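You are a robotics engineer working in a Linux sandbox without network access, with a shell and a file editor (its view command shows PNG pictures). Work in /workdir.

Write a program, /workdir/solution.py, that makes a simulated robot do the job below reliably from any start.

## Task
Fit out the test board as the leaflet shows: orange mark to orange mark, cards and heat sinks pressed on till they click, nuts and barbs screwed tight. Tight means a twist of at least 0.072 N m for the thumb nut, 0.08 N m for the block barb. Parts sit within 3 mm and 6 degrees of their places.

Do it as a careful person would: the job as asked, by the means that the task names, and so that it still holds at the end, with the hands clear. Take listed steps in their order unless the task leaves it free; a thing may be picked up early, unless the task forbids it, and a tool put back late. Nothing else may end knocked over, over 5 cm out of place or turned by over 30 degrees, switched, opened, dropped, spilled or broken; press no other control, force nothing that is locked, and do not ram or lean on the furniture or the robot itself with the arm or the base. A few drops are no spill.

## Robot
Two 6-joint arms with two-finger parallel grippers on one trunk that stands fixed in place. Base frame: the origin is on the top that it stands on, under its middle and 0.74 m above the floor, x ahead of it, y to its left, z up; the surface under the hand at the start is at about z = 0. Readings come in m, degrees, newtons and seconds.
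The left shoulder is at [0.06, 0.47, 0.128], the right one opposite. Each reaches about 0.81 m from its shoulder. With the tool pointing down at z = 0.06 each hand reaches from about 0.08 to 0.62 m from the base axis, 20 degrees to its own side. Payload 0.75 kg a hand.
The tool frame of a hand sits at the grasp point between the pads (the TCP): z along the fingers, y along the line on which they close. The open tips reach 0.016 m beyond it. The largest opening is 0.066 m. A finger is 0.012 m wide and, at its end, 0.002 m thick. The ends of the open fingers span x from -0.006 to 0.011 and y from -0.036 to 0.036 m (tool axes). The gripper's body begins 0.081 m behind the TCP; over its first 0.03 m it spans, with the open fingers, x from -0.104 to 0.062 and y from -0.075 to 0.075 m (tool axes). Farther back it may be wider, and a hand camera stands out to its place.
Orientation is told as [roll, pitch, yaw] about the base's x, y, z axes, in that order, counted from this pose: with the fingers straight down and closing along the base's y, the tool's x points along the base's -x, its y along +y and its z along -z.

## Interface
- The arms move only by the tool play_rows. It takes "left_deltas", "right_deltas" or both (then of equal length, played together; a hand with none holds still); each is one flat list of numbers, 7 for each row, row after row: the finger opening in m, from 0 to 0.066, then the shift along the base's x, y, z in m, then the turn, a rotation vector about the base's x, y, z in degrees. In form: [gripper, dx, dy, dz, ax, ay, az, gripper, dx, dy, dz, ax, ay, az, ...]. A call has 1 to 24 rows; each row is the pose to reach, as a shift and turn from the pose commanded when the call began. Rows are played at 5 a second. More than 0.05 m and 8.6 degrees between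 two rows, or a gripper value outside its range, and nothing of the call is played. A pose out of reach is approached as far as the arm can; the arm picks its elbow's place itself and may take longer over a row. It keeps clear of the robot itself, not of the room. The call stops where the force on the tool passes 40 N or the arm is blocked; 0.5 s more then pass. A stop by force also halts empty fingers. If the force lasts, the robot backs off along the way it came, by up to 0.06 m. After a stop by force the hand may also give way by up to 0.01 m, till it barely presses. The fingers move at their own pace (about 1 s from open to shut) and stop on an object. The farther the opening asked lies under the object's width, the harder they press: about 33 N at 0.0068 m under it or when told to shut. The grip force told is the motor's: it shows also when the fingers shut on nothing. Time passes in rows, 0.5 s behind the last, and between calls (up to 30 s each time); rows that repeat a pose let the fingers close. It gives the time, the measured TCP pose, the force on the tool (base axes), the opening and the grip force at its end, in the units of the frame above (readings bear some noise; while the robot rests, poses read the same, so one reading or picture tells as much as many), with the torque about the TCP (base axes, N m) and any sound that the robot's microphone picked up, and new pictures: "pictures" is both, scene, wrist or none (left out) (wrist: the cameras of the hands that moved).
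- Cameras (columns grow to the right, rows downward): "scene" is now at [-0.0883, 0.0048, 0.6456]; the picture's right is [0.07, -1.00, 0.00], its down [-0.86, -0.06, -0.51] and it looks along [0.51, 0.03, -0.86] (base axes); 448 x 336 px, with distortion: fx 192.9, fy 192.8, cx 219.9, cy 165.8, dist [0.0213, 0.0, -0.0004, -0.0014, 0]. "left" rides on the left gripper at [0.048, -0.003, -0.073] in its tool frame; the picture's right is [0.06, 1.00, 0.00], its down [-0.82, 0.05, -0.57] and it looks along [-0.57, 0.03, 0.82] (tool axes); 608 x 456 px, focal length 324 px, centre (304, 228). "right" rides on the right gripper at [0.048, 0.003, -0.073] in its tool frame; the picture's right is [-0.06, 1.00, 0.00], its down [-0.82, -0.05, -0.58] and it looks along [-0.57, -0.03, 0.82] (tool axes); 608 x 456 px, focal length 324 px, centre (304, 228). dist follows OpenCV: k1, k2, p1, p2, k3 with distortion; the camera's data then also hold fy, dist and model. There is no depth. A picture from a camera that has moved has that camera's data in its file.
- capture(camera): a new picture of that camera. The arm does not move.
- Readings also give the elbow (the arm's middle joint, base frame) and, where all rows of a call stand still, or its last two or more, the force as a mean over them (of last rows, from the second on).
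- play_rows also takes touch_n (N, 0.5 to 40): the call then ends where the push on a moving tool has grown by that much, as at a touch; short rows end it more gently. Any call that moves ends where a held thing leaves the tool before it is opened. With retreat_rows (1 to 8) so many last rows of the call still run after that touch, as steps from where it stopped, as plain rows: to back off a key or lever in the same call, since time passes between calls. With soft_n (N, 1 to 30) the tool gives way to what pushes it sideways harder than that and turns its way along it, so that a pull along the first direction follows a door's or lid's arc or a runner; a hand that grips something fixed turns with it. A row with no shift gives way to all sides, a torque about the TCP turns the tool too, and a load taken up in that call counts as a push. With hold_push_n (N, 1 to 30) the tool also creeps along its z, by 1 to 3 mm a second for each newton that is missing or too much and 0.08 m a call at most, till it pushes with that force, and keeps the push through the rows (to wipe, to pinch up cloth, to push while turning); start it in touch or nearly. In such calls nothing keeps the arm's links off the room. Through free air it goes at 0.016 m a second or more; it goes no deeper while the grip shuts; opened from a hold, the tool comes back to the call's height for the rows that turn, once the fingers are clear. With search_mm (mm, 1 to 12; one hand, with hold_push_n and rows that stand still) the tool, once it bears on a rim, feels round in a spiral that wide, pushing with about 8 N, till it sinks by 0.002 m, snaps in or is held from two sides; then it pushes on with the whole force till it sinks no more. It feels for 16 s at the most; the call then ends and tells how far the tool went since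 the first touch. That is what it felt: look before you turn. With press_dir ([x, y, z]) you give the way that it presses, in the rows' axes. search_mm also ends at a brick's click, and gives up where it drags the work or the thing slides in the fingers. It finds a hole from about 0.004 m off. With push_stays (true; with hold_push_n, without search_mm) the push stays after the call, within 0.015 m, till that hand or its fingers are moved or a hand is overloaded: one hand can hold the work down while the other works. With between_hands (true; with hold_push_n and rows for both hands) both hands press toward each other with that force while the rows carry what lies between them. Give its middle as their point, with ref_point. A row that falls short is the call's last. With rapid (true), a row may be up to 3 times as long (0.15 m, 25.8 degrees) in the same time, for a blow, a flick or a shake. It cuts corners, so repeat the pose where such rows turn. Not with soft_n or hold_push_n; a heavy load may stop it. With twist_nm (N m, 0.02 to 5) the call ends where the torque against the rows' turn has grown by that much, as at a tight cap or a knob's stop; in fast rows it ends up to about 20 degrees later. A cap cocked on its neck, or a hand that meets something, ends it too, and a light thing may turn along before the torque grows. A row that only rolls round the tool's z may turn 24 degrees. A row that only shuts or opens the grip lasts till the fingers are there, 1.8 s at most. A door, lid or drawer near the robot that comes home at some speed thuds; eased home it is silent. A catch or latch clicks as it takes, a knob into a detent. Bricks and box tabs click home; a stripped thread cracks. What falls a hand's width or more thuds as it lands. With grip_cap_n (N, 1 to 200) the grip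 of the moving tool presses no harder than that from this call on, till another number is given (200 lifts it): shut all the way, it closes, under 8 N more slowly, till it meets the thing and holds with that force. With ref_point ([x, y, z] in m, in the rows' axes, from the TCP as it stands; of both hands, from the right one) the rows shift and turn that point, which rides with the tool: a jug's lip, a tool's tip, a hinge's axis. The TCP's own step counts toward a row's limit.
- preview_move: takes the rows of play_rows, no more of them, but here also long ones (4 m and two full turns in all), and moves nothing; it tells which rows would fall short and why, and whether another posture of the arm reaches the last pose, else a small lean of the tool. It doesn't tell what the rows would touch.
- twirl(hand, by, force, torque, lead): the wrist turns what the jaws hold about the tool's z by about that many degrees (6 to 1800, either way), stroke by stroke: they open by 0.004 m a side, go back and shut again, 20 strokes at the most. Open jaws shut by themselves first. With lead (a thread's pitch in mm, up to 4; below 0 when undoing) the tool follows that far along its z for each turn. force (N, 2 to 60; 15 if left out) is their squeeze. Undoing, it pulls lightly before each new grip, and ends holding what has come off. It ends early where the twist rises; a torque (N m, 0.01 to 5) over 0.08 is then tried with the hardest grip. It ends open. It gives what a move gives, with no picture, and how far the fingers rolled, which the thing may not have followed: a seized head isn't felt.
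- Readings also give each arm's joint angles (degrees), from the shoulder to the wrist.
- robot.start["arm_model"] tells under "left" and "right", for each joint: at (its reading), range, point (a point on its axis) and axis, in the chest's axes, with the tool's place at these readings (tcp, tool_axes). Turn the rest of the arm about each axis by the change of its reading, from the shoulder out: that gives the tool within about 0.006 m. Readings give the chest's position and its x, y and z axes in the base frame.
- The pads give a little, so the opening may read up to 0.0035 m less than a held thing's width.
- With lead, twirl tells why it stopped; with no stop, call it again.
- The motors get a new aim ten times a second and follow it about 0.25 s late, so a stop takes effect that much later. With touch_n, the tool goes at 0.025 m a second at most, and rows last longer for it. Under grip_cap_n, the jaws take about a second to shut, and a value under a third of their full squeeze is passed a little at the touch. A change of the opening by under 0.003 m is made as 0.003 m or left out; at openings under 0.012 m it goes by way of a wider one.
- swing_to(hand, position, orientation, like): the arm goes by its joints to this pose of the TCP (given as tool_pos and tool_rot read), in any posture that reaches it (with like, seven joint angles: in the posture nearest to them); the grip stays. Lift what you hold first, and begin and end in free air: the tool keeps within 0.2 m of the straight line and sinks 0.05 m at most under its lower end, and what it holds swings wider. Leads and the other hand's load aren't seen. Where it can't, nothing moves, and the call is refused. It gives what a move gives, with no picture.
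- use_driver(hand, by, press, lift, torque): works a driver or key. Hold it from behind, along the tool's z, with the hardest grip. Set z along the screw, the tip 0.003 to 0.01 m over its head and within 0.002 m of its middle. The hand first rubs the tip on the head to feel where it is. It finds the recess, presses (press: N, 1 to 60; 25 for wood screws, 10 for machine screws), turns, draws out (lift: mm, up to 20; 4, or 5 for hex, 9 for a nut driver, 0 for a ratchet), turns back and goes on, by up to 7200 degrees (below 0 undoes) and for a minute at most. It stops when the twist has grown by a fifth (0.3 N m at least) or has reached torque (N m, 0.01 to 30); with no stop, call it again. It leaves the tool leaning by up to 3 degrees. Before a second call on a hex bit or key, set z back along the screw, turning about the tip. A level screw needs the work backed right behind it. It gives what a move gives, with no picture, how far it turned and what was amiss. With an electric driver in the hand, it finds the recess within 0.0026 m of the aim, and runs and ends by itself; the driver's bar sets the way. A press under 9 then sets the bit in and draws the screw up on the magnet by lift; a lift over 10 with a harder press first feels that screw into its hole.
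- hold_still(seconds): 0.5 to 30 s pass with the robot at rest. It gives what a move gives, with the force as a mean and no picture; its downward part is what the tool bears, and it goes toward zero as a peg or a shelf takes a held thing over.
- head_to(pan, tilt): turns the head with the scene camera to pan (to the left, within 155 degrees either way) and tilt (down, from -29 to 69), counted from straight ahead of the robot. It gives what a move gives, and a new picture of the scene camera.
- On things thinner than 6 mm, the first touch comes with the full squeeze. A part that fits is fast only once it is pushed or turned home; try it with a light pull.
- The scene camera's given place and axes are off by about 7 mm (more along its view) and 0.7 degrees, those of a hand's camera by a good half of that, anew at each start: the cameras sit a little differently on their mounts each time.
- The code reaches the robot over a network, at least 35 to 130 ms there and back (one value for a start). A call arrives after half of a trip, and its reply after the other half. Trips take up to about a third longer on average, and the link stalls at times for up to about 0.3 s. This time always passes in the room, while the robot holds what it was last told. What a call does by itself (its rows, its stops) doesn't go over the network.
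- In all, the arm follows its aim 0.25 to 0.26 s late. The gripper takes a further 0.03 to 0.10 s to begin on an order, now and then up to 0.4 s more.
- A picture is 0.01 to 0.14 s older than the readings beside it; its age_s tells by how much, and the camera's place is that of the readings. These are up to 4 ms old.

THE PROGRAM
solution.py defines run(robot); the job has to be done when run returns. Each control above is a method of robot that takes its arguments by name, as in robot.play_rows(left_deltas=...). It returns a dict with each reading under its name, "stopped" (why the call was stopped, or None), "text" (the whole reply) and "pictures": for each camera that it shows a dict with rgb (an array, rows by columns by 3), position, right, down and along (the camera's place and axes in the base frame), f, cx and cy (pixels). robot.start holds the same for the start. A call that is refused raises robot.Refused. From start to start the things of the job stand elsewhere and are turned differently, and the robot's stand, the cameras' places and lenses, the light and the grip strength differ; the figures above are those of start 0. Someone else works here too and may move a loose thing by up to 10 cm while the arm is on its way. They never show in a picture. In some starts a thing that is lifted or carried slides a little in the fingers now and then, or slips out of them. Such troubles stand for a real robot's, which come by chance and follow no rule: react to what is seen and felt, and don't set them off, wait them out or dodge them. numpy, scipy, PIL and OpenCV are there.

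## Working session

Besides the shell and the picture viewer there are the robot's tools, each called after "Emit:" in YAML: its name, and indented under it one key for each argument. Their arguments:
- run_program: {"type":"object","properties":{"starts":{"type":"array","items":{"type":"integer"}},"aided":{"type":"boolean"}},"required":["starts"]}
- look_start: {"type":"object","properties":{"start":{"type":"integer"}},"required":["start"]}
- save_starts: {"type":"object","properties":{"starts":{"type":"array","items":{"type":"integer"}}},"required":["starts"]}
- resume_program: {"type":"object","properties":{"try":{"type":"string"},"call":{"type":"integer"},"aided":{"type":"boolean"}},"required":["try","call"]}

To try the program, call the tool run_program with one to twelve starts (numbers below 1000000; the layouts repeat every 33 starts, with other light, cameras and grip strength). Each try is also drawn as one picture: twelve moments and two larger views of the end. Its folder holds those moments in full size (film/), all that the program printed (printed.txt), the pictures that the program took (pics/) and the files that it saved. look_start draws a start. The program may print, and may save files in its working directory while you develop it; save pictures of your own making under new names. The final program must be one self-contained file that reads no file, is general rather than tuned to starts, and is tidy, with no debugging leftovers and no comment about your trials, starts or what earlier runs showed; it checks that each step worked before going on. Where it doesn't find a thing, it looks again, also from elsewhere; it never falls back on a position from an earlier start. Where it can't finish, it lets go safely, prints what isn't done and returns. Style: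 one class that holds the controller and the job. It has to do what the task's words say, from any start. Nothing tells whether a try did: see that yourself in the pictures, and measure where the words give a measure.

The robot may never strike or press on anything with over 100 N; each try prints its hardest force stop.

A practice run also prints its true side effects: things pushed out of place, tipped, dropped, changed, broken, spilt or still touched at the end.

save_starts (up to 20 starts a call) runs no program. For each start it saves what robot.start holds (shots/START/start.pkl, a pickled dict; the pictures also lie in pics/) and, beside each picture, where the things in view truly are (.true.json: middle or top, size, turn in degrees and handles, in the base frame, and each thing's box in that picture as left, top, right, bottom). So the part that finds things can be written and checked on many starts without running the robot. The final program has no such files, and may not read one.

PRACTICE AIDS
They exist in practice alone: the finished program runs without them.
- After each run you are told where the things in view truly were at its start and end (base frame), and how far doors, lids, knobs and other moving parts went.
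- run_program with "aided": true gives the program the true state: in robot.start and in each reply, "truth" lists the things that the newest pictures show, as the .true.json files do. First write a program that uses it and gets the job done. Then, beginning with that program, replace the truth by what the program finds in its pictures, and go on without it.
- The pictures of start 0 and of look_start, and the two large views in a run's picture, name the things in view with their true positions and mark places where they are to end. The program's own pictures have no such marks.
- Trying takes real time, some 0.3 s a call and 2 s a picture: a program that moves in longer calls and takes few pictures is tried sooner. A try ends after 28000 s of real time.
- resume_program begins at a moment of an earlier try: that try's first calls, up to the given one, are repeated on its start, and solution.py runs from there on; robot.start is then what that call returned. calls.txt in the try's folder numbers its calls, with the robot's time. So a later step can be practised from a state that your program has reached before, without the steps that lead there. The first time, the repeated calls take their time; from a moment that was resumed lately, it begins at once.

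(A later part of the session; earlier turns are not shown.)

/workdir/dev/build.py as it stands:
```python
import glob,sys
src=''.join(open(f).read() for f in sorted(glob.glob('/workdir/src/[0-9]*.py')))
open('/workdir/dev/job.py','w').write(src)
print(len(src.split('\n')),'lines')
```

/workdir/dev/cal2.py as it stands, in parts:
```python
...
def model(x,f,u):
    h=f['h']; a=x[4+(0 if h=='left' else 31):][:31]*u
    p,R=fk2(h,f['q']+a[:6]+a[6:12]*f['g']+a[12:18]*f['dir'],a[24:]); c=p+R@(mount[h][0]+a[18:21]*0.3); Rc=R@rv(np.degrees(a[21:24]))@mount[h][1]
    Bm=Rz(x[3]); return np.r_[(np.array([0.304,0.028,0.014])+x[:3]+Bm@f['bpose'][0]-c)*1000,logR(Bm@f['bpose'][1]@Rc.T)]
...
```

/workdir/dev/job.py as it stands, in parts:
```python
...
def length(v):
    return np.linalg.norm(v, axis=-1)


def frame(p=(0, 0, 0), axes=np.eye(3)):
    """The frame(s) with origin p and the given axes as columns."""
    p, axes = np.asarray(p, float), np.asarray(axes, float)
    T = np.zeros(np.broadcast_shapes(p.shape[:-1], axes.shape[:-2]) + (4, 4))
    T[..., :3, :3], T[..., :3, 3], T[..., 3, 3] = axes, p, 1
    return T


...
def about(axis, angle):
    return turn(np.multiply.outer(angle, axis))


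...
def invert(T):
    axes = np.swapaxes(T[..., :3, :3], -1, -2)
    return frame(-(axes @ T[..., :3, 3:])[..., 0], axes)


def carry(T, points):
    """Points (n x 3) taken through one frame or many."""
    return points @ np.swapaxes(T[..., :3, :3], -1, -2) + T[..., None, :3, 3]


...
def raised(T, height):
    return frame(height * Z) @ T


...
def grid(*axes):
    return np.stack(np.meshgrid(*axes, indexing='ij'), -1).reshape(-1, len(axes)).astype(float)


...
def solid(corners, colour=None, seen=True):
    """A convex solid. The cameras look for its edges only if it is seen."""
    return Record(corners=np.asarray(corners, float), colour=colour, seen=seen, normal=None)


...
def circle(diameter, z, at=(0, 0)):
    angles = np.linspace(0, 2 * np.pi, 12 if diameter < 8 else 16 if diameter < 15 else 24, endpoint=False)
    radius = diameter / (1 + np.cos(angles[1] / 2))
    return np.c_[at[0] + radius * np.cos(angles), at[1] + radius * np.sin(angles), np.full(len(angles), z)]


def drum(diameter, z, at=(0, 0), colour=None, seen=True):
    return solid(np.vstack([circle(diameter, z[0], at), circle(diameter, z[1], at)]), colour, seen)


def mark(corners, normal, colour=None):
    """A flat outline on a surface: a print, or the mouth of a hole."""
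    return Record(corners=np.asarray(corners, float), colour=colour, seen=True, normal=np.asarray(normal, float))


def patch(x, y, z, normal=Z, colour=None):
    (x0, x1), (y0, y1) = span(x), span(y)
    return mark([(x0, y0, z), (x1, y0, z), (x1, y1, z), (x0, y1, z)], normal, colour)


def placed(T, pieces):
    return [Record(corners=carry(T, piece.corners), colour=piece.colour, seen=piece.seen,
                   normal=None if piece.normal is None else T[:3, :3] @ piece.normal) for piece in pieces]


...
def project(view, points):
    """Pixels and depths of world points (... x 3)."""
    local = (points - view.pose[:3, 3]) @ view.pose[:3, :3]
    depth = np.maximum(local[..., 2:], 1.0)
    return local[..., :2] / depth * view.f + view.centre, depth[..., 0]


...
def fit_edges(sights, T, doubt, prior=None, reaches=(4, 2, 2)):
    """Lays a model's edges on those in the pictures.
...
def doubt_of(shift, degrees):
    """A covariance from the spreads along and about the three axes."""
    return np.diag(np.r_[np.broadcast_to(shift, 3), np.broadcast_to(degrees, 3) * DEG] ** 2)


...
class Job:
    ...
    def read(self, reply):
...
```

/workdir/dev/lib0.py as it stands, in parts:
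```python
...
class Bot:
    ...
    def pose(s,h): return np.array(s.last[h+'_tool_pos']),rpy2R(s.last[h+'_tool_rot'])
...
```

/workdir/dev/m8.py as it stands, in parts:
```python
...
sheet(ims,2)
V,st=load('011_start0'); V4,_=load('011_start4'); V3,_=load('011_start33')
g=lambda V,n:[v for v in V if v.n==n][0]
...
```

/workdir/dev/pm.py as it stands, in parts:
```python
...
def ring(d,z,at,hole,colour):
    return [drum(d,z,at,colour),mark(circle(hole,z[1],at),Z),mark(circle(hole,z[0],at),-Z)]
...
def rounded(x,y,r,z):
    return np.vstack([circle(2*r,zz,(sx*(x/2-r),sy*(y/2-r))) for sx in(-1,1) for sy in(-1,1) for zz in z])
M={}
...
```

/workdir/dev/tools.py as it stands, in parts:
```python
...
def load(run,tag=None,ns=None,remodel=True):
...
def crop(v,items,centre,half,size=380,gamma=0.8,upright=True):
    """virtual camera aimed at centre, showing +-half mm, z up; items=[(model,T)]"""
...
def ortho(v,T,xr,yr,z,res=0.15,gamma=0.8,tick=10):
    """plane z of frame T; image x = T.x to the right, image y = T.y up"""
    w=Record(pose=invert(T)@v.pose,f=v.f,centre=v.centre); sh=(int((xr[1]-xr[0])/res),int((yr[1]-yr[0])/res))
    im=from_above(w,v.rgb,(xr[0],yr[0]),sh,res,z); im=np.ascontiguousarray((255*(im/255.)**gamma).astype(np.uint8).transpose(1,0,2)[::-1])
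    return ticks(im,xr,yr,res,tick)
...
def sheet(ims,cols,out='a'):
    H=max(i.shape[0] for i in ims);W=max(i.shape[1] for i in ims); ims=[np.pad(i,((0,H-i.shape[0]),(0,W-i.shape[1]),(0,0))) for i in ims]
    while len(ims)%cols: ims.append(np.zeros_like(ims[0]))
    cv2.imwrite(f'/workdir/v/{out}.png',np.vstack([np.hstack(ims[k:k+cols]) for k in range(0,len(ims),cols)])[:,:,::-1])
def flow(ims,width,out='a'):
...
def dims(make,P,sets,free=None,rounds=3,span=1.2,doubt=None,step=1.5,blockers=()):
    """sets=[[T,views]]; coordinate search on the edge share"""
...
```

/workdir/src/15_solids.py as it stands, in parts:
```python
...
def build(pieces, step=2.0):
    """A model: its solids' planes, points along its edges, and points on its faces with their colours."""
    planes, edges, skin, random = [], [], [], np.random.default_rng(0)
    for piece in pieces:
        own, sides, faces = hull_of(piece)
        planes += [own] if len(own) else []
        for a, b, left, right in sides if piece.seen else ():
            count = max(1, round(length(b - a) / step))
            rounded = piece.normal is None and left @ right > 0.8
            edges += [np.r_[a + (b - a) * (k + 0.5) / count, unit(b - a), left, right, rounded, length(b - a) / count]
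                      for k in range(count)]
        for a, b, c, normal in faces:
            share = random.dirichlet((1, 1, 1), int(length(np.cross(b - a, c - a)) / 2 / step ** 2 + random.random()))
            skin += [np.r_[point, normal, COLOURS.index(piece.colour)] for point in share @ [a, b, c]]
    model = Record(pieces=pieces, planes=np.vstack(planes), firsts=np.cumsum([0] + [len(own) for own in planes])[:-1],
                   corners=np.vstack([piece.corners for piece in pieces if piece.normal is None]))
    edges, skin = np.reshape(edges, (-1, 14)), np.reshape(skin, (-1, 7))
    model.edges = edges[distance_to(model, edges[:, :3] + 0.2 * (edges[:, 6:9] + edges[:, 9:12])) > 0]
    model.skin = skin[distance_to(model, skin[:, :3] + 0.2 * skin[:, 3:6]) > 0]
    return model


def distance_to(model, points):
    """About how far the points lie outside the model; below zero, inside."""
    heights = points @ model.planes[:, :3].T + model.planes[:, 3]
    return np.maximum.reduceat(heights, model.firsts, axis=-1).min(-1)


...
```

View /workdir/v/a.png

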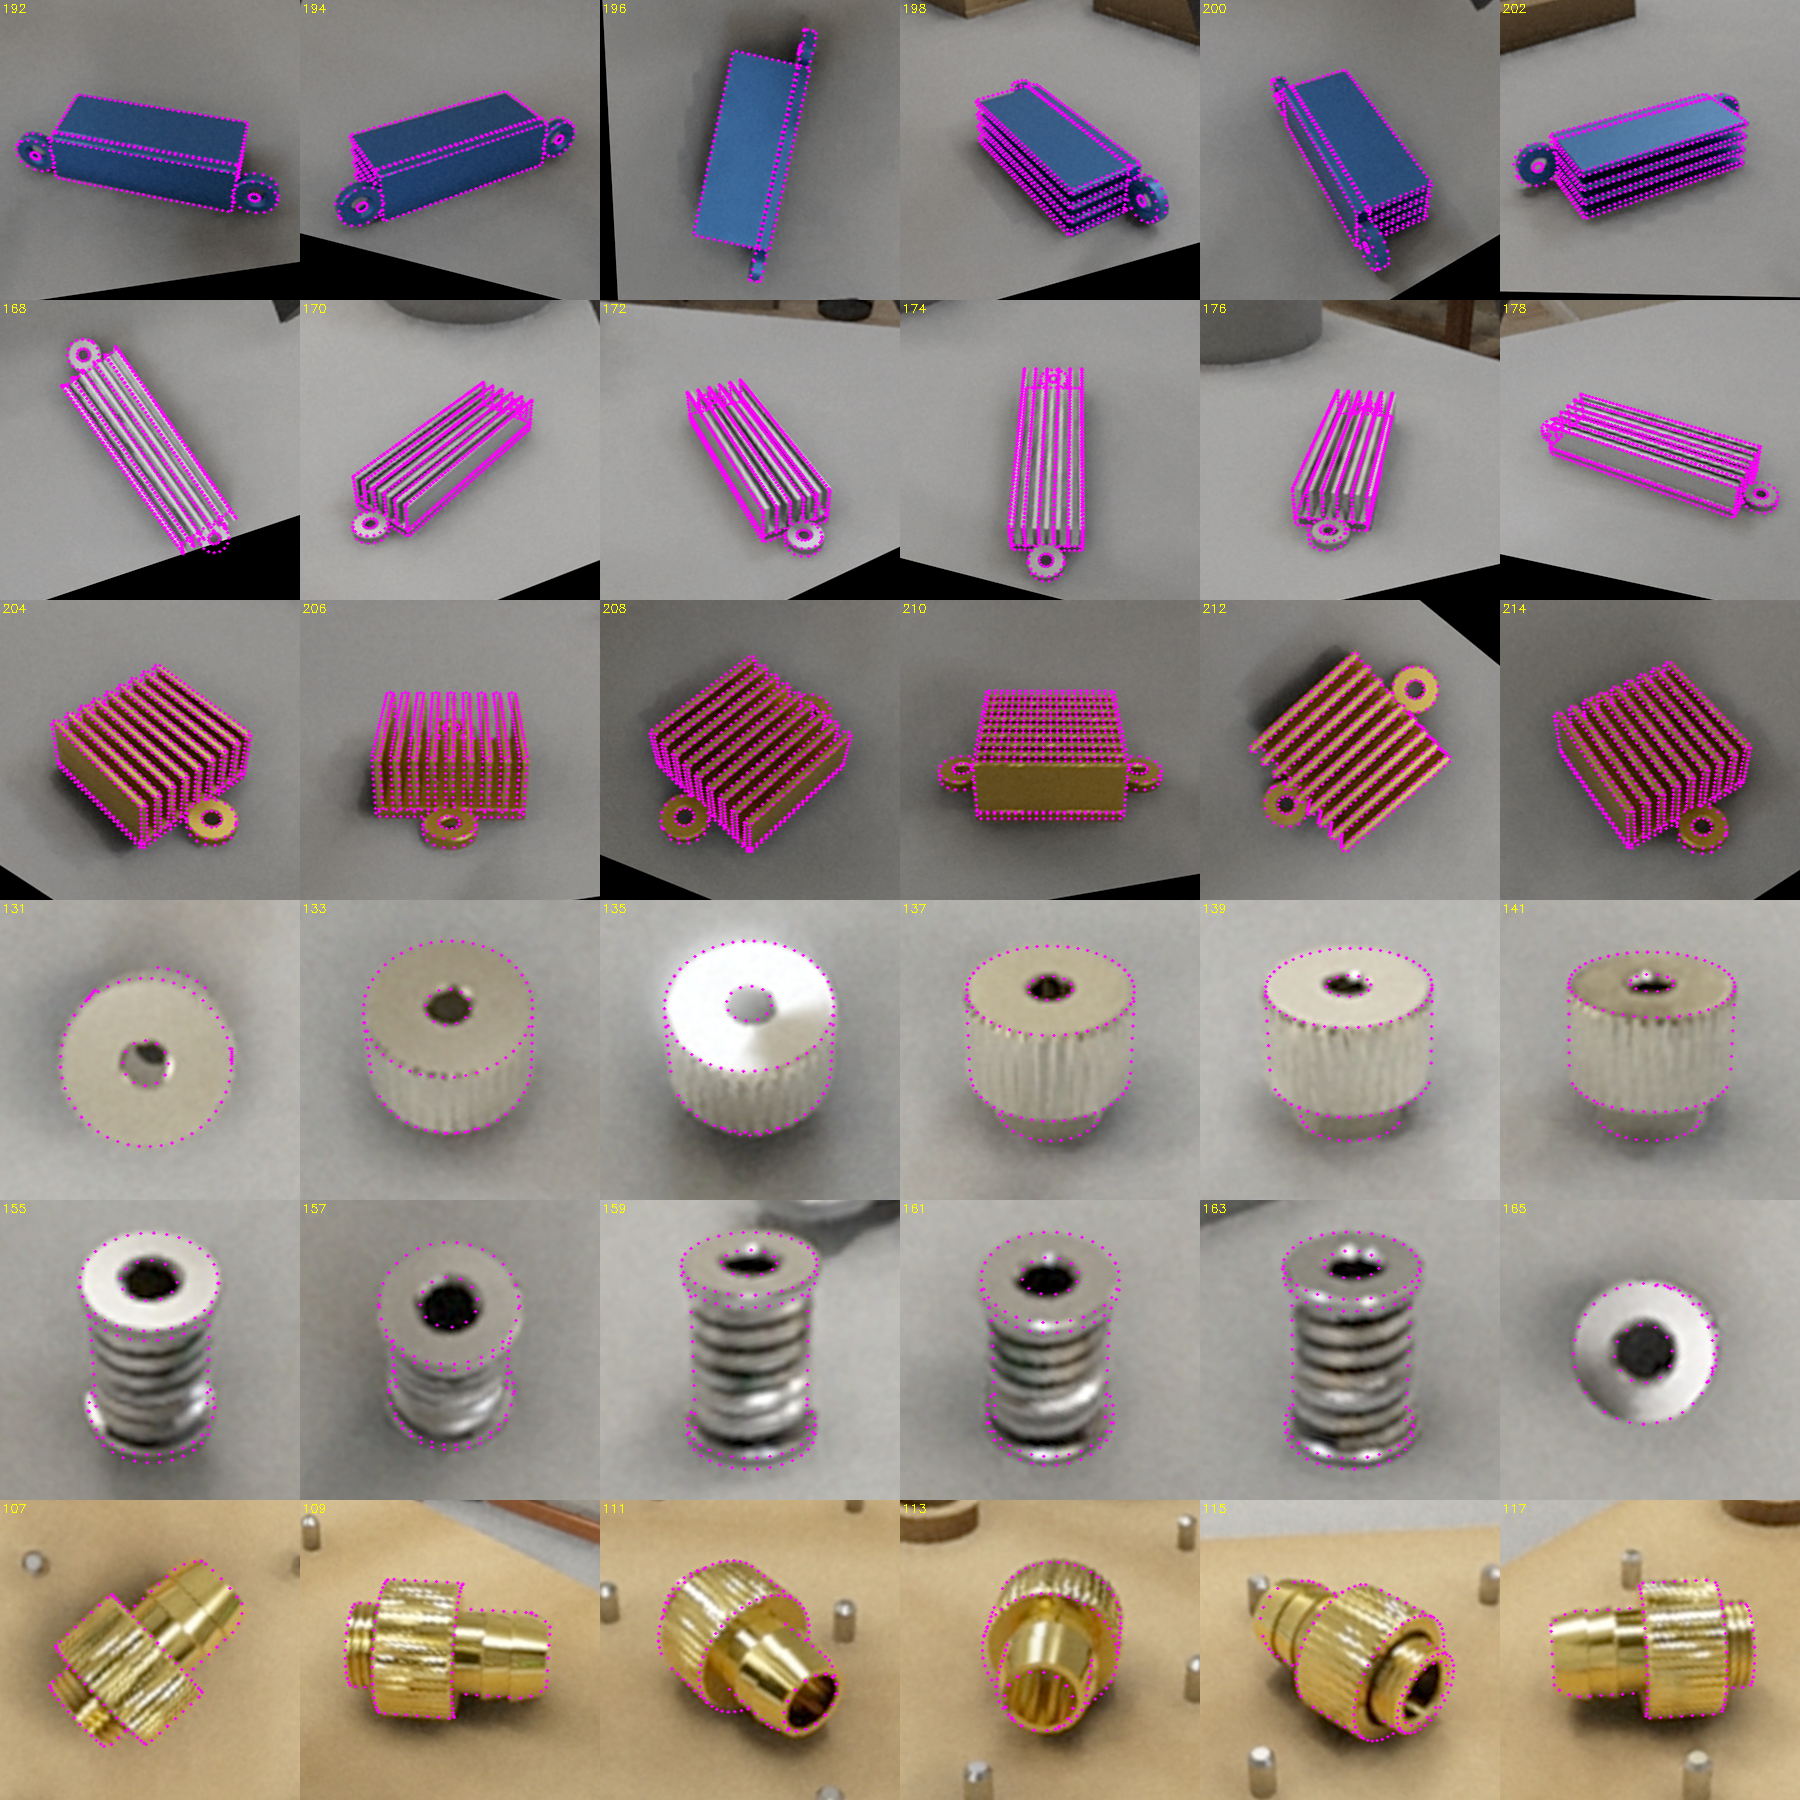

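```bash
cd /workdir && python3 - <<'E'
p='/workdir/src/15_solids.py'; s=open(p).read()
s=s.replace("""    model.edges = edges[distance_to(model, edges[:, :3] + 0.2 * (edges[:, 6:9] + edges[:, 9:12])) > 0]
""","""    left, right = 0.2 * edges[:, 6:9], 0.2 * edges[:, 9:12]
    sharp = length(left - right)[:, None] > 0.2
    model.edges = edges[np.all([distance_to(model, edges[:, :3] + beside) > 0 for beside in (
        left + right, left + right - 2 * sharp * right, left + right - 2 * sharp * left)], 0)]
""")
open(p,'w').write(s)
E
python3 dev/build.py; cd dev; cat > m11.py <<'E'
from pm import *
side=lambda y:frame((0,y,0),np.array([X,Z,-Y]).T); front=lambda x:frame((x,0,0),np.array([Y,Z,X]).T)
ims=[]
P,Ts=pickle.load(open('fit_water_block.pkl','rb')); V,_=load('011_start33','water block'); T=Ts[0].copy()
T=frame((T[0,3],T[1,3],-0.7))@about(Z,np.arctan2(T[1,0],T[0,0]))
for v in V:
    e=(invert(T)@v.pose)[:3,3]; print(v.n,e)
V4,_=load('011_start4','water block'); T4=Ts[1]; T4=frame((T4[0,3],T4[1,3],-1.2))@about(Z,np.arctan2(T4[1,0],T4[0,0]))
for W,TT in ((V,T),(V4,T4)):
  for v in W:
    e=(invert(TT)@v.pose)[:3,3]; print(v.n,e)
    if abs(e[0])>2*abs(e[1]) and abs(e[0])>50: ims.append(ortho(v,TT@front(26*np.sign(e[0])),(-60,60),(-10,40),0,0.14,0.7,5))
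    if abs(e[1])>2*abs(e[0]) and abs(e[1])>50: ims.append(ortho(v,TT@side(35*np.sign(e[1])),(-60,60),(-10,40),0,0.14,0.7,5))
ims.append(ortho(V[-1],T,(-55,55),(-55,55),21,0.14,0.7,5))
P,Ts=pickle.load(open('fit_graphics_card.pkl','rb')); V,_=load('011_start4','graphics card'); V3,_=load('011_start33','graphics card')
m=build(M['graphics card'][0](Record(**P))); T=fit_edges([(m,v,()) for v in V[:3]],Ts[1],doubt_of(2,2))[0]
ims+=[ortho(V[1],T@front(-16),(-80,80),(0,75),0,0.18,0.6,5),ortho(V[0],T,(-25,10),(-80,80),64,0.25,0.6,5),ortho(V3[0],Ts[0]@front(0.8),(-80,80),(-5,70),0,0.18,0.6,5)]
flow(ims,1800)
E
python3 m11.py
```

```text
848 lines
119 [-71.11 126.77 120.36]
121 [-120.66   41.59  124.39]
123 [132.27  85.43 109.7 ]
125 [119.08 -51.13 121.76]
127 [-121.65  -49.5   120.05]
129 [  1.54  -1.29 195.08]
119 [-71.11 126.77 120.36]
121 [-120.66   41.59  124.39]
123 [132.27  85.43 109.7 ]
125 [119.08 -51.13 121.76]
127 [-121.65  -49.5   120.05]
129 [  1.54  -1.29 195.08]
118 [  95.02 -113.18  119.89]
120 [-19.77 141.6  135.3 ]
122 [ -32.34 -124.37  159.22]
124 [128.48 -14.62 129.66]
126 [122.16  86.53 102.97]
128 [ -1.3    1.6  195.95]
```

View /workdir/v/a.png

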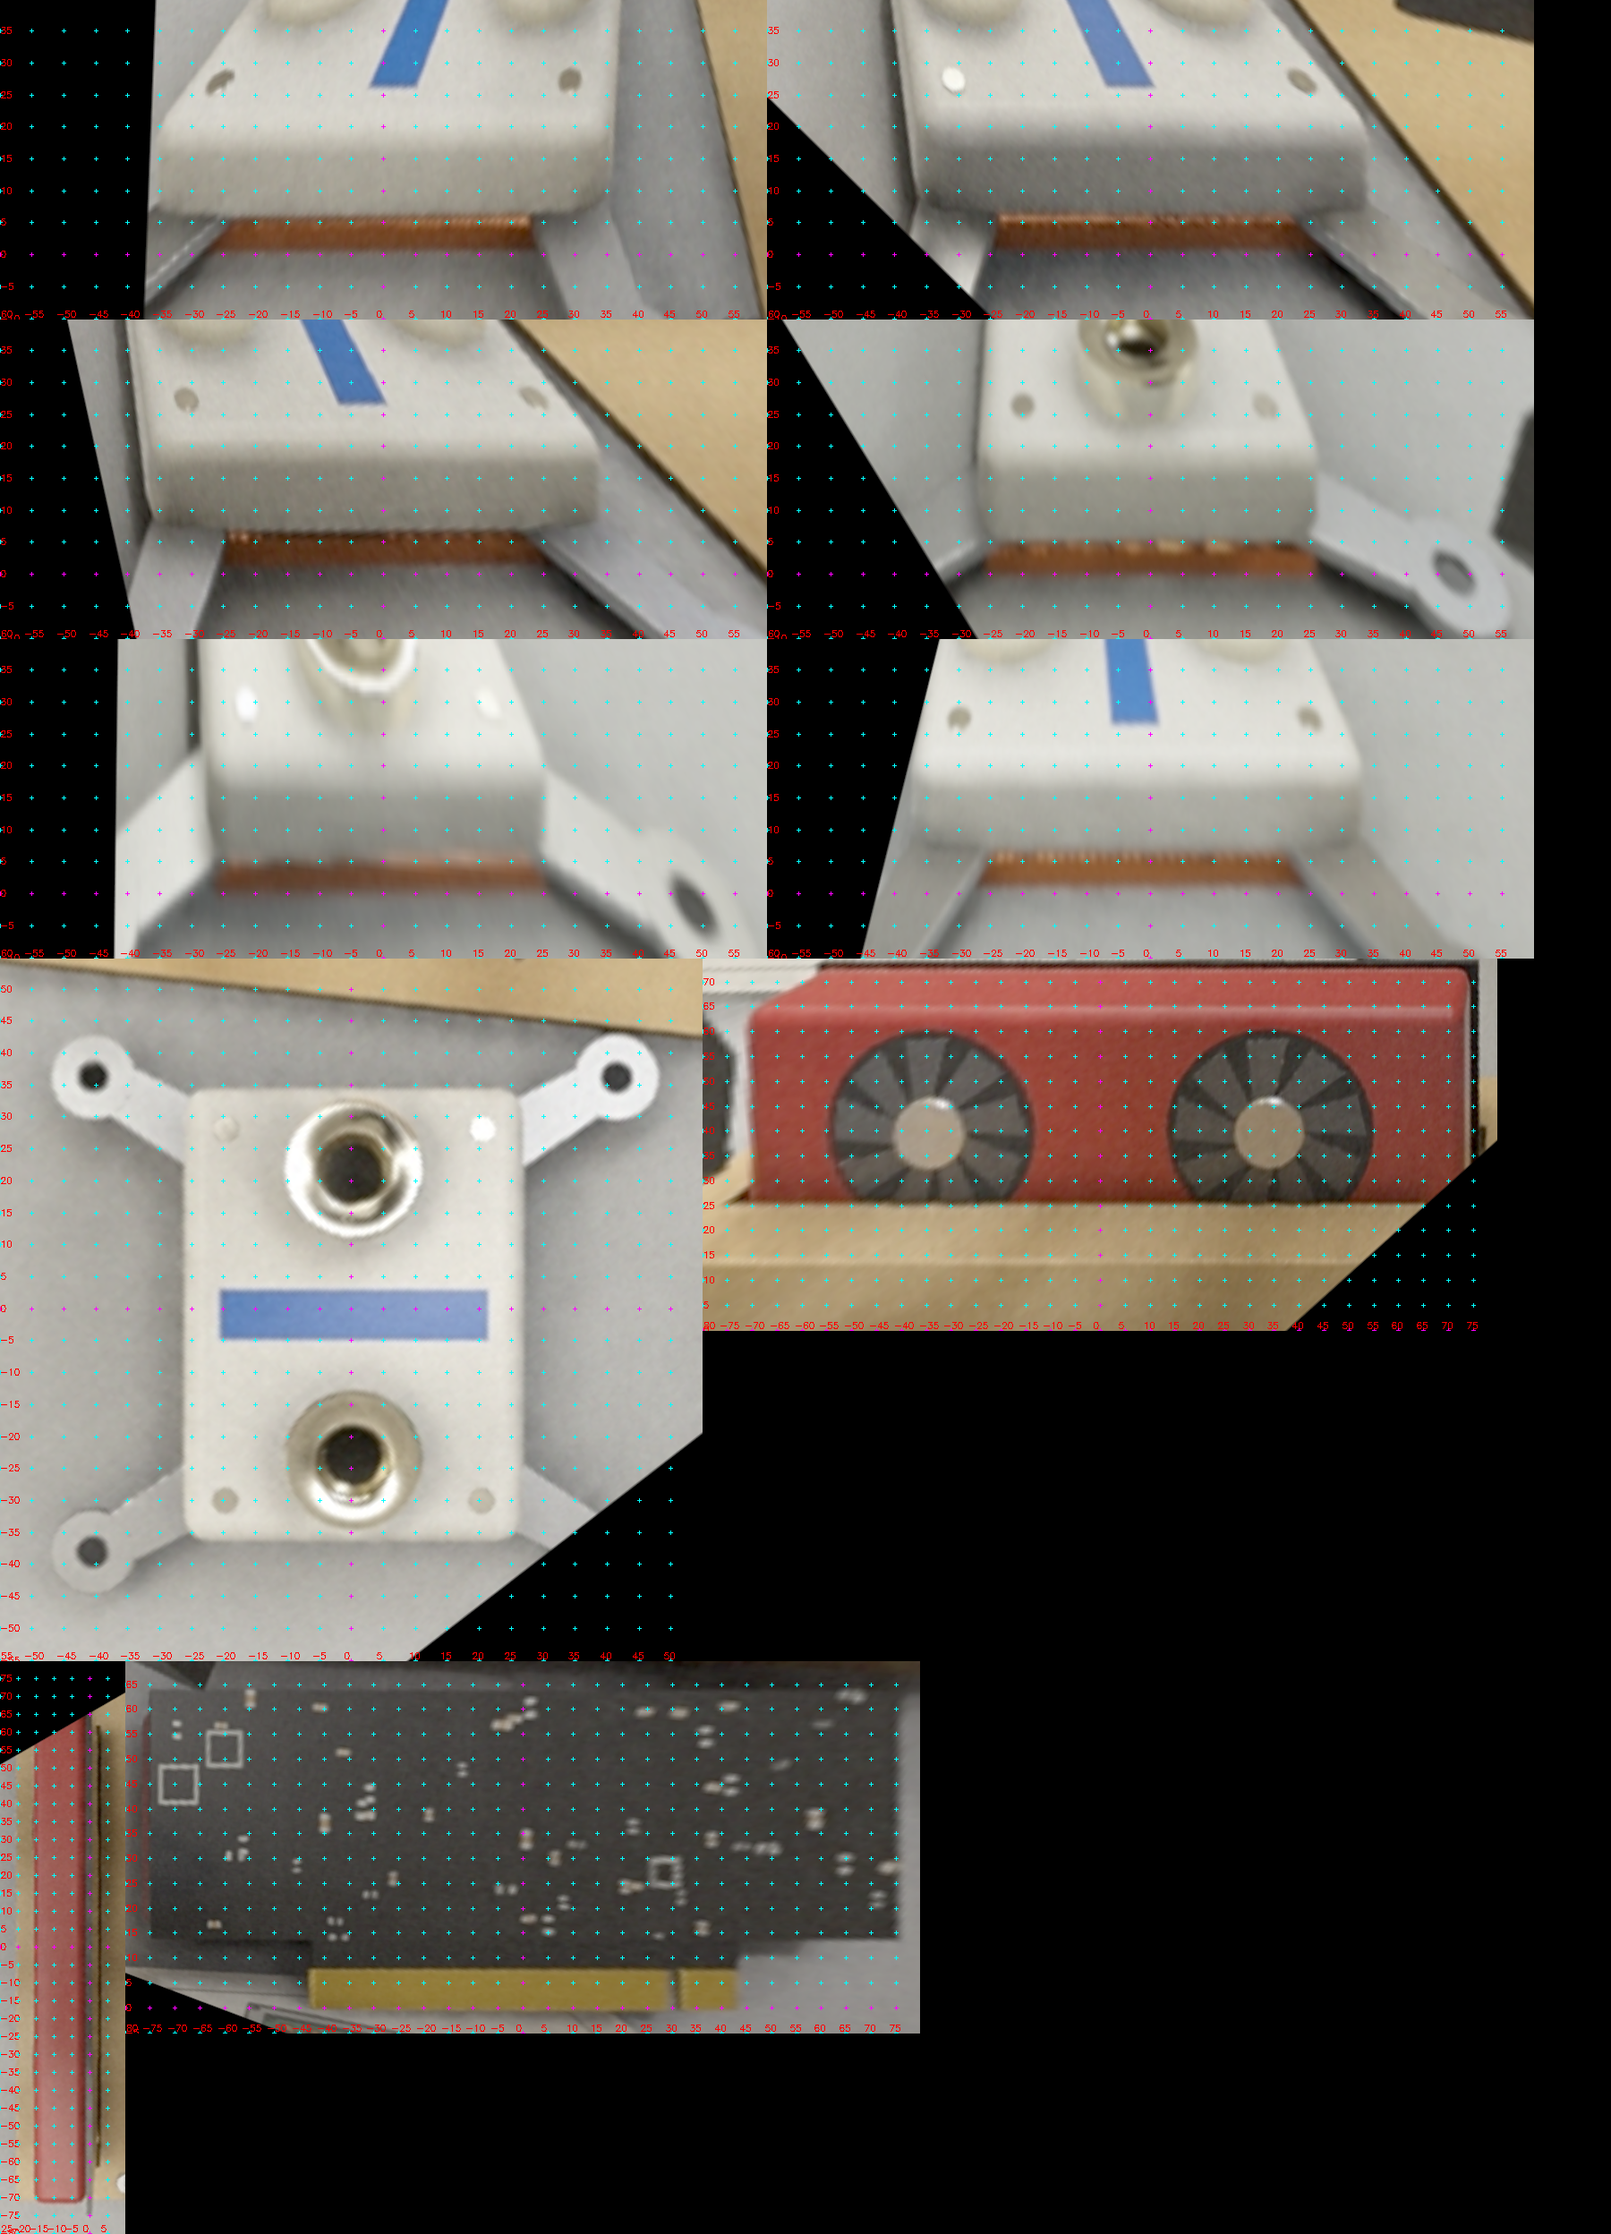

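```bash
cd /workdir/dev && cat > m12.py <<'E'
from pm import *
def block(P):
    out=[solid(rounded(P.w,P.l,3,(P.z1,P.z2)),'grey'),box(P.cw,P.cl,(0,P.z1+.1),'orange'),patch(P.sl,P.sw,P.zs,colour='blue')]
    for s in(-1,1): out+=[drum(P.pd,(P.z2-1,P.pz),(0,s*P.py)),mark(circle(P.ph,P.pz,(0,s*P.py)),Z)]
    for a,b in grid((-1,1),(-1,1)):
        out+=ring(P.rd,(P.a0,P.a1),(a*P.hx,b*P.hy),P.hole,'grey')+placed(about(Z,np.arctan2(b*P.hy,a*P.hx)),[box((20,54),P.aw,(P.a0,P.a1),'grey')])
    return out
def card(P):
    sh=solid(rounded(P.sl,P.sz1-P.sz0,2,(0.7,P.t)),'red')
    face=frame((0,0,(P.sz0+P.sz1)/2),np.array([Y,-Z,-X]).T)
    return [box(1.6,P.l,(P.z0,P.h),'dark'),box(1.6,P.tw,(P.g-.1,P.z0+.5),'dark'),box(1.6,P.tw,(0,P.g),'gold')]+placed(face,[sh]+[mark(circle(d,P.t,(y,0)),Z,c) for y in(P.f0,P.f1) for d,c in((P.fd,'dark'),(P.hd,None))])
if sys.argv[1]=='block':
    P=dict(w=52,l=70,z1=5,z2=20,zs=20,cw=52,cl=70,sl=42,sw=8,pd=20,pz=28,py=22,ph=12.5,rd=14,a0=5,a1=8,hx=44,hy=40,hole=5,aw=9); make=block
    _,Ts=pickle.load(open('fit_water_block.pkl','rb')); sets=[[raised(T,3),load(r,'water block')[0]] for T,r in zip(Ts,('011_start33','011_start4'))]
    free=[k for k in P if k not in('cw','cl','z1')]
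else:
    P=dict(l=150,z0=13.5,h=64,tw=86,g=8,t=15.5,sl=143,sz0=14,sz1=64,fd=41,hd=14,f0=-34,f1=34); make=card
    _,Ts=pickle.load(open('fit_graphics_card.pkl','rb')); sets=[[Ts[0],load('011_start33','graphics card')[0]],[Ts[1],load('011_start4','graphics card')[0][:3]]]; free=[k for k in P if k!='g']
P,m=dims(make,P,sets,free,doubt=doubt_of(1.5,2),step=2.5,span=0.9)
for T,W in sets: print(T[:3,3],T[:3,2])
h=length(np.ptp(m.corners,axis=0))*0.45; mid=(m.corners.min(0)+m.corners.max(0))/2
sheet([crop(v,[(m,T)],carry(T,mid[None])[0],h,600,0.7) for T,W in sets for v in W[:3]],3,sys.argv[1])
E
python3 m12.py block > /tmp/o1 2>&1 & python3 m12.py card; wait; cat /tmp/o1
cat > m13.py <<'E'
from pm import *
V,st=load('011_start0'); I=np.eye(4)
def near(c,r=215,k=10): 
    W=[v for v in V if v.on_board and length(v.pose[:3,3]-c)<r and (lambda p:10<p[0]<598 and 8<p[1]<185)(project(v,np.array([c],float))[0][0])]
    return sorted(W,key=lambda v:length(v.pose[:3,3]-c))[:k]
ims=[]
for c in [(44,40),(44,-40),(-44,40),(-44,-40)]:
    W=near((*c,40),250); make=lambda P:[drum(P.d,(P.z0,P.h),(P.x,P.y)),drum(P.d0,(14,P.z0),(P.x,P.y))]
    P,m=dims(make,dict(x=c[0],y=c[1],h=53.5,d=3.8,d0=8,z0=26),[[I,W]],step=0.7); print(len(W)); ims+=[crop(v,[(m,I)],(*c,35),24,300) for v in W[:1]]
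for c in [(92.3,85.3),(92.3,5.3),(-67.7,29),(-67.7,-29),(94,-27),(94,-69)]:
    W=near((*c,20),250); make=lambda P:[drum(P.d,(14,P.h),(P.x,P.y))]
    P,m=dims(make,dict(x=c[0],y=c[1],h=23,d=3.8),[[I,W]],step=0.7,span=1.8); print(len(W)); ims+=[crop(v,[(m,I)],(*c,20),12,300) for v in W[:2]]
W=near((0,0,18)); 
def socket(P):
    out=[box(P.l,P.w,(14,P.z)),patch(P.gl,P.gw,P.z)]
    for a,b in grid((-1,1),(-1,1)):
        out+=[box(sorted((a*P.ix,a*P.l/2)),sorted((b*P.ay,b*P.w/2)),(P.z-.5,P.h)),box(sorted((a*P.ax,a*P.l/2)),sorted((b*P.iy,b*P.w/2)),(P.z-.5,P.h))]
    return placed(frame((P.x,P.y,0)),out)
P,m=dims(socket,dict(x=0,y=0,l=53,w=44,z=17.5,gl=41.5,gw=34.5,ix=23.3,iy=19.3,ax=14,ay=10.5,h=20),[[I,W]],step=1); ims+=[crop(v,[(m,I)],(0,0,18),30,300,0.5) for v in W[:2]]
sheet(ims,6)
sheet([crop(v,[],(0,0,18),36,600,0.5) for v in W[:6]],3,'b')
E
python3 m13.py
```

```text
{'l': 150.21, 'z0': 13.88, 'h': 64.04, 'tw': 84.58, 'g': 8, 't': 15.73, 'sl': 141.38, 'sz0': 14.91, 'sz1': 63.9, 'fd': 41.85, 'hd': 14.3, 'f0': -34.05, 'f1': 34.03} share [np.float64(0.48), np.float64(0.5)]
[227.26 239.56  14.88] [-1.   -0.06  0.  ]
[132.35 260.03   3.35] [-0.05 -0.    1.  ]
{'w': 52.28, 'l': 70.66, 'z1': 5, 'z2': 19.76, 'zs': 20.86, 'cw': 52, 'cl': 70, 'sl': 42.02, 'sw': 7.86, 'pd': 20.72, 'pz': 27.46, 'py': 22.01, 'ph': 11.14, 'rd': 14.04, 'a0': 4.82, 'a1': 7.4, 'hx': 44.01, 'hy': 40.1, 'hole': 5.14, 'aw': 9.19} share [np.float64(0.41), np.float64(0.33)]
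[ 113.23 -260.83   -0.47] [0. 0. 1.]
[ 154.29 -226.75   -1.31] [ 0. -0.  1.]
{'x': 44.08, 'y': 40.2, 'h': 52.84, 'd': 3.64, 'd0': 7.9, 'z0': 25.98} share [np.float64(0.46)]
10
{'x': 44.03, 'y': -39.77, 'h': 52.93, 'd': 3.56, 'd0': 7.74, 'z0': 26.06} share [np.float64(0.49)]
10
{'x': -44.05, 'y': 40.13, 'h': 52.75, 'd': 3.68, 'd0': 7.82, 'z0': 26.06} share [np.float64(0.47)]
10
{'x': -44.1, 'y': -39.81, 'h': 52.01, 'd': 3.65, 'd0': 7.57, 'z0': 26.07} share [np.float64(0.53)]
6
{'x': 91.95, 'y': 85.21, 'h': 21.9, 'd': 3.89} share [np.float64(0.65)]
10
{'x': 91.94, 'y': 5.2, 'h': 21.97, 'd': 3.94} share [np.float64(0.65)]
10
{'x': -68.16, 'y': 29.16, 'h': 21.89, 'd': 3.96} share [np.float64(0.62)]
10
{'x': -68.14, 'y': -28.75, 'h': 21.99, 'd': 3.89} share [np.float64(0.58)]
10
{'x': 92.0, 'y': -26.82, 'h': 21.95, 'd': 3.99} share [np.float64(0.63)]
10
{'x': 92.02, 'y': -68.86, 'h': 21.93, 'd': 3.88} share [np.float64(0.59)]
10
{'x': -0.08, 'y': 0.31, 'l': 51.38, 'w': 44.07, 'z': 17.17, 'gl': 41.39, 'gw': 34.42, 'ix': 23.19, 'iy': 19.41, 'ax': 13.99, 'ay': 10.46, 'h': 19.18} share [np.float64(0.6)]
```

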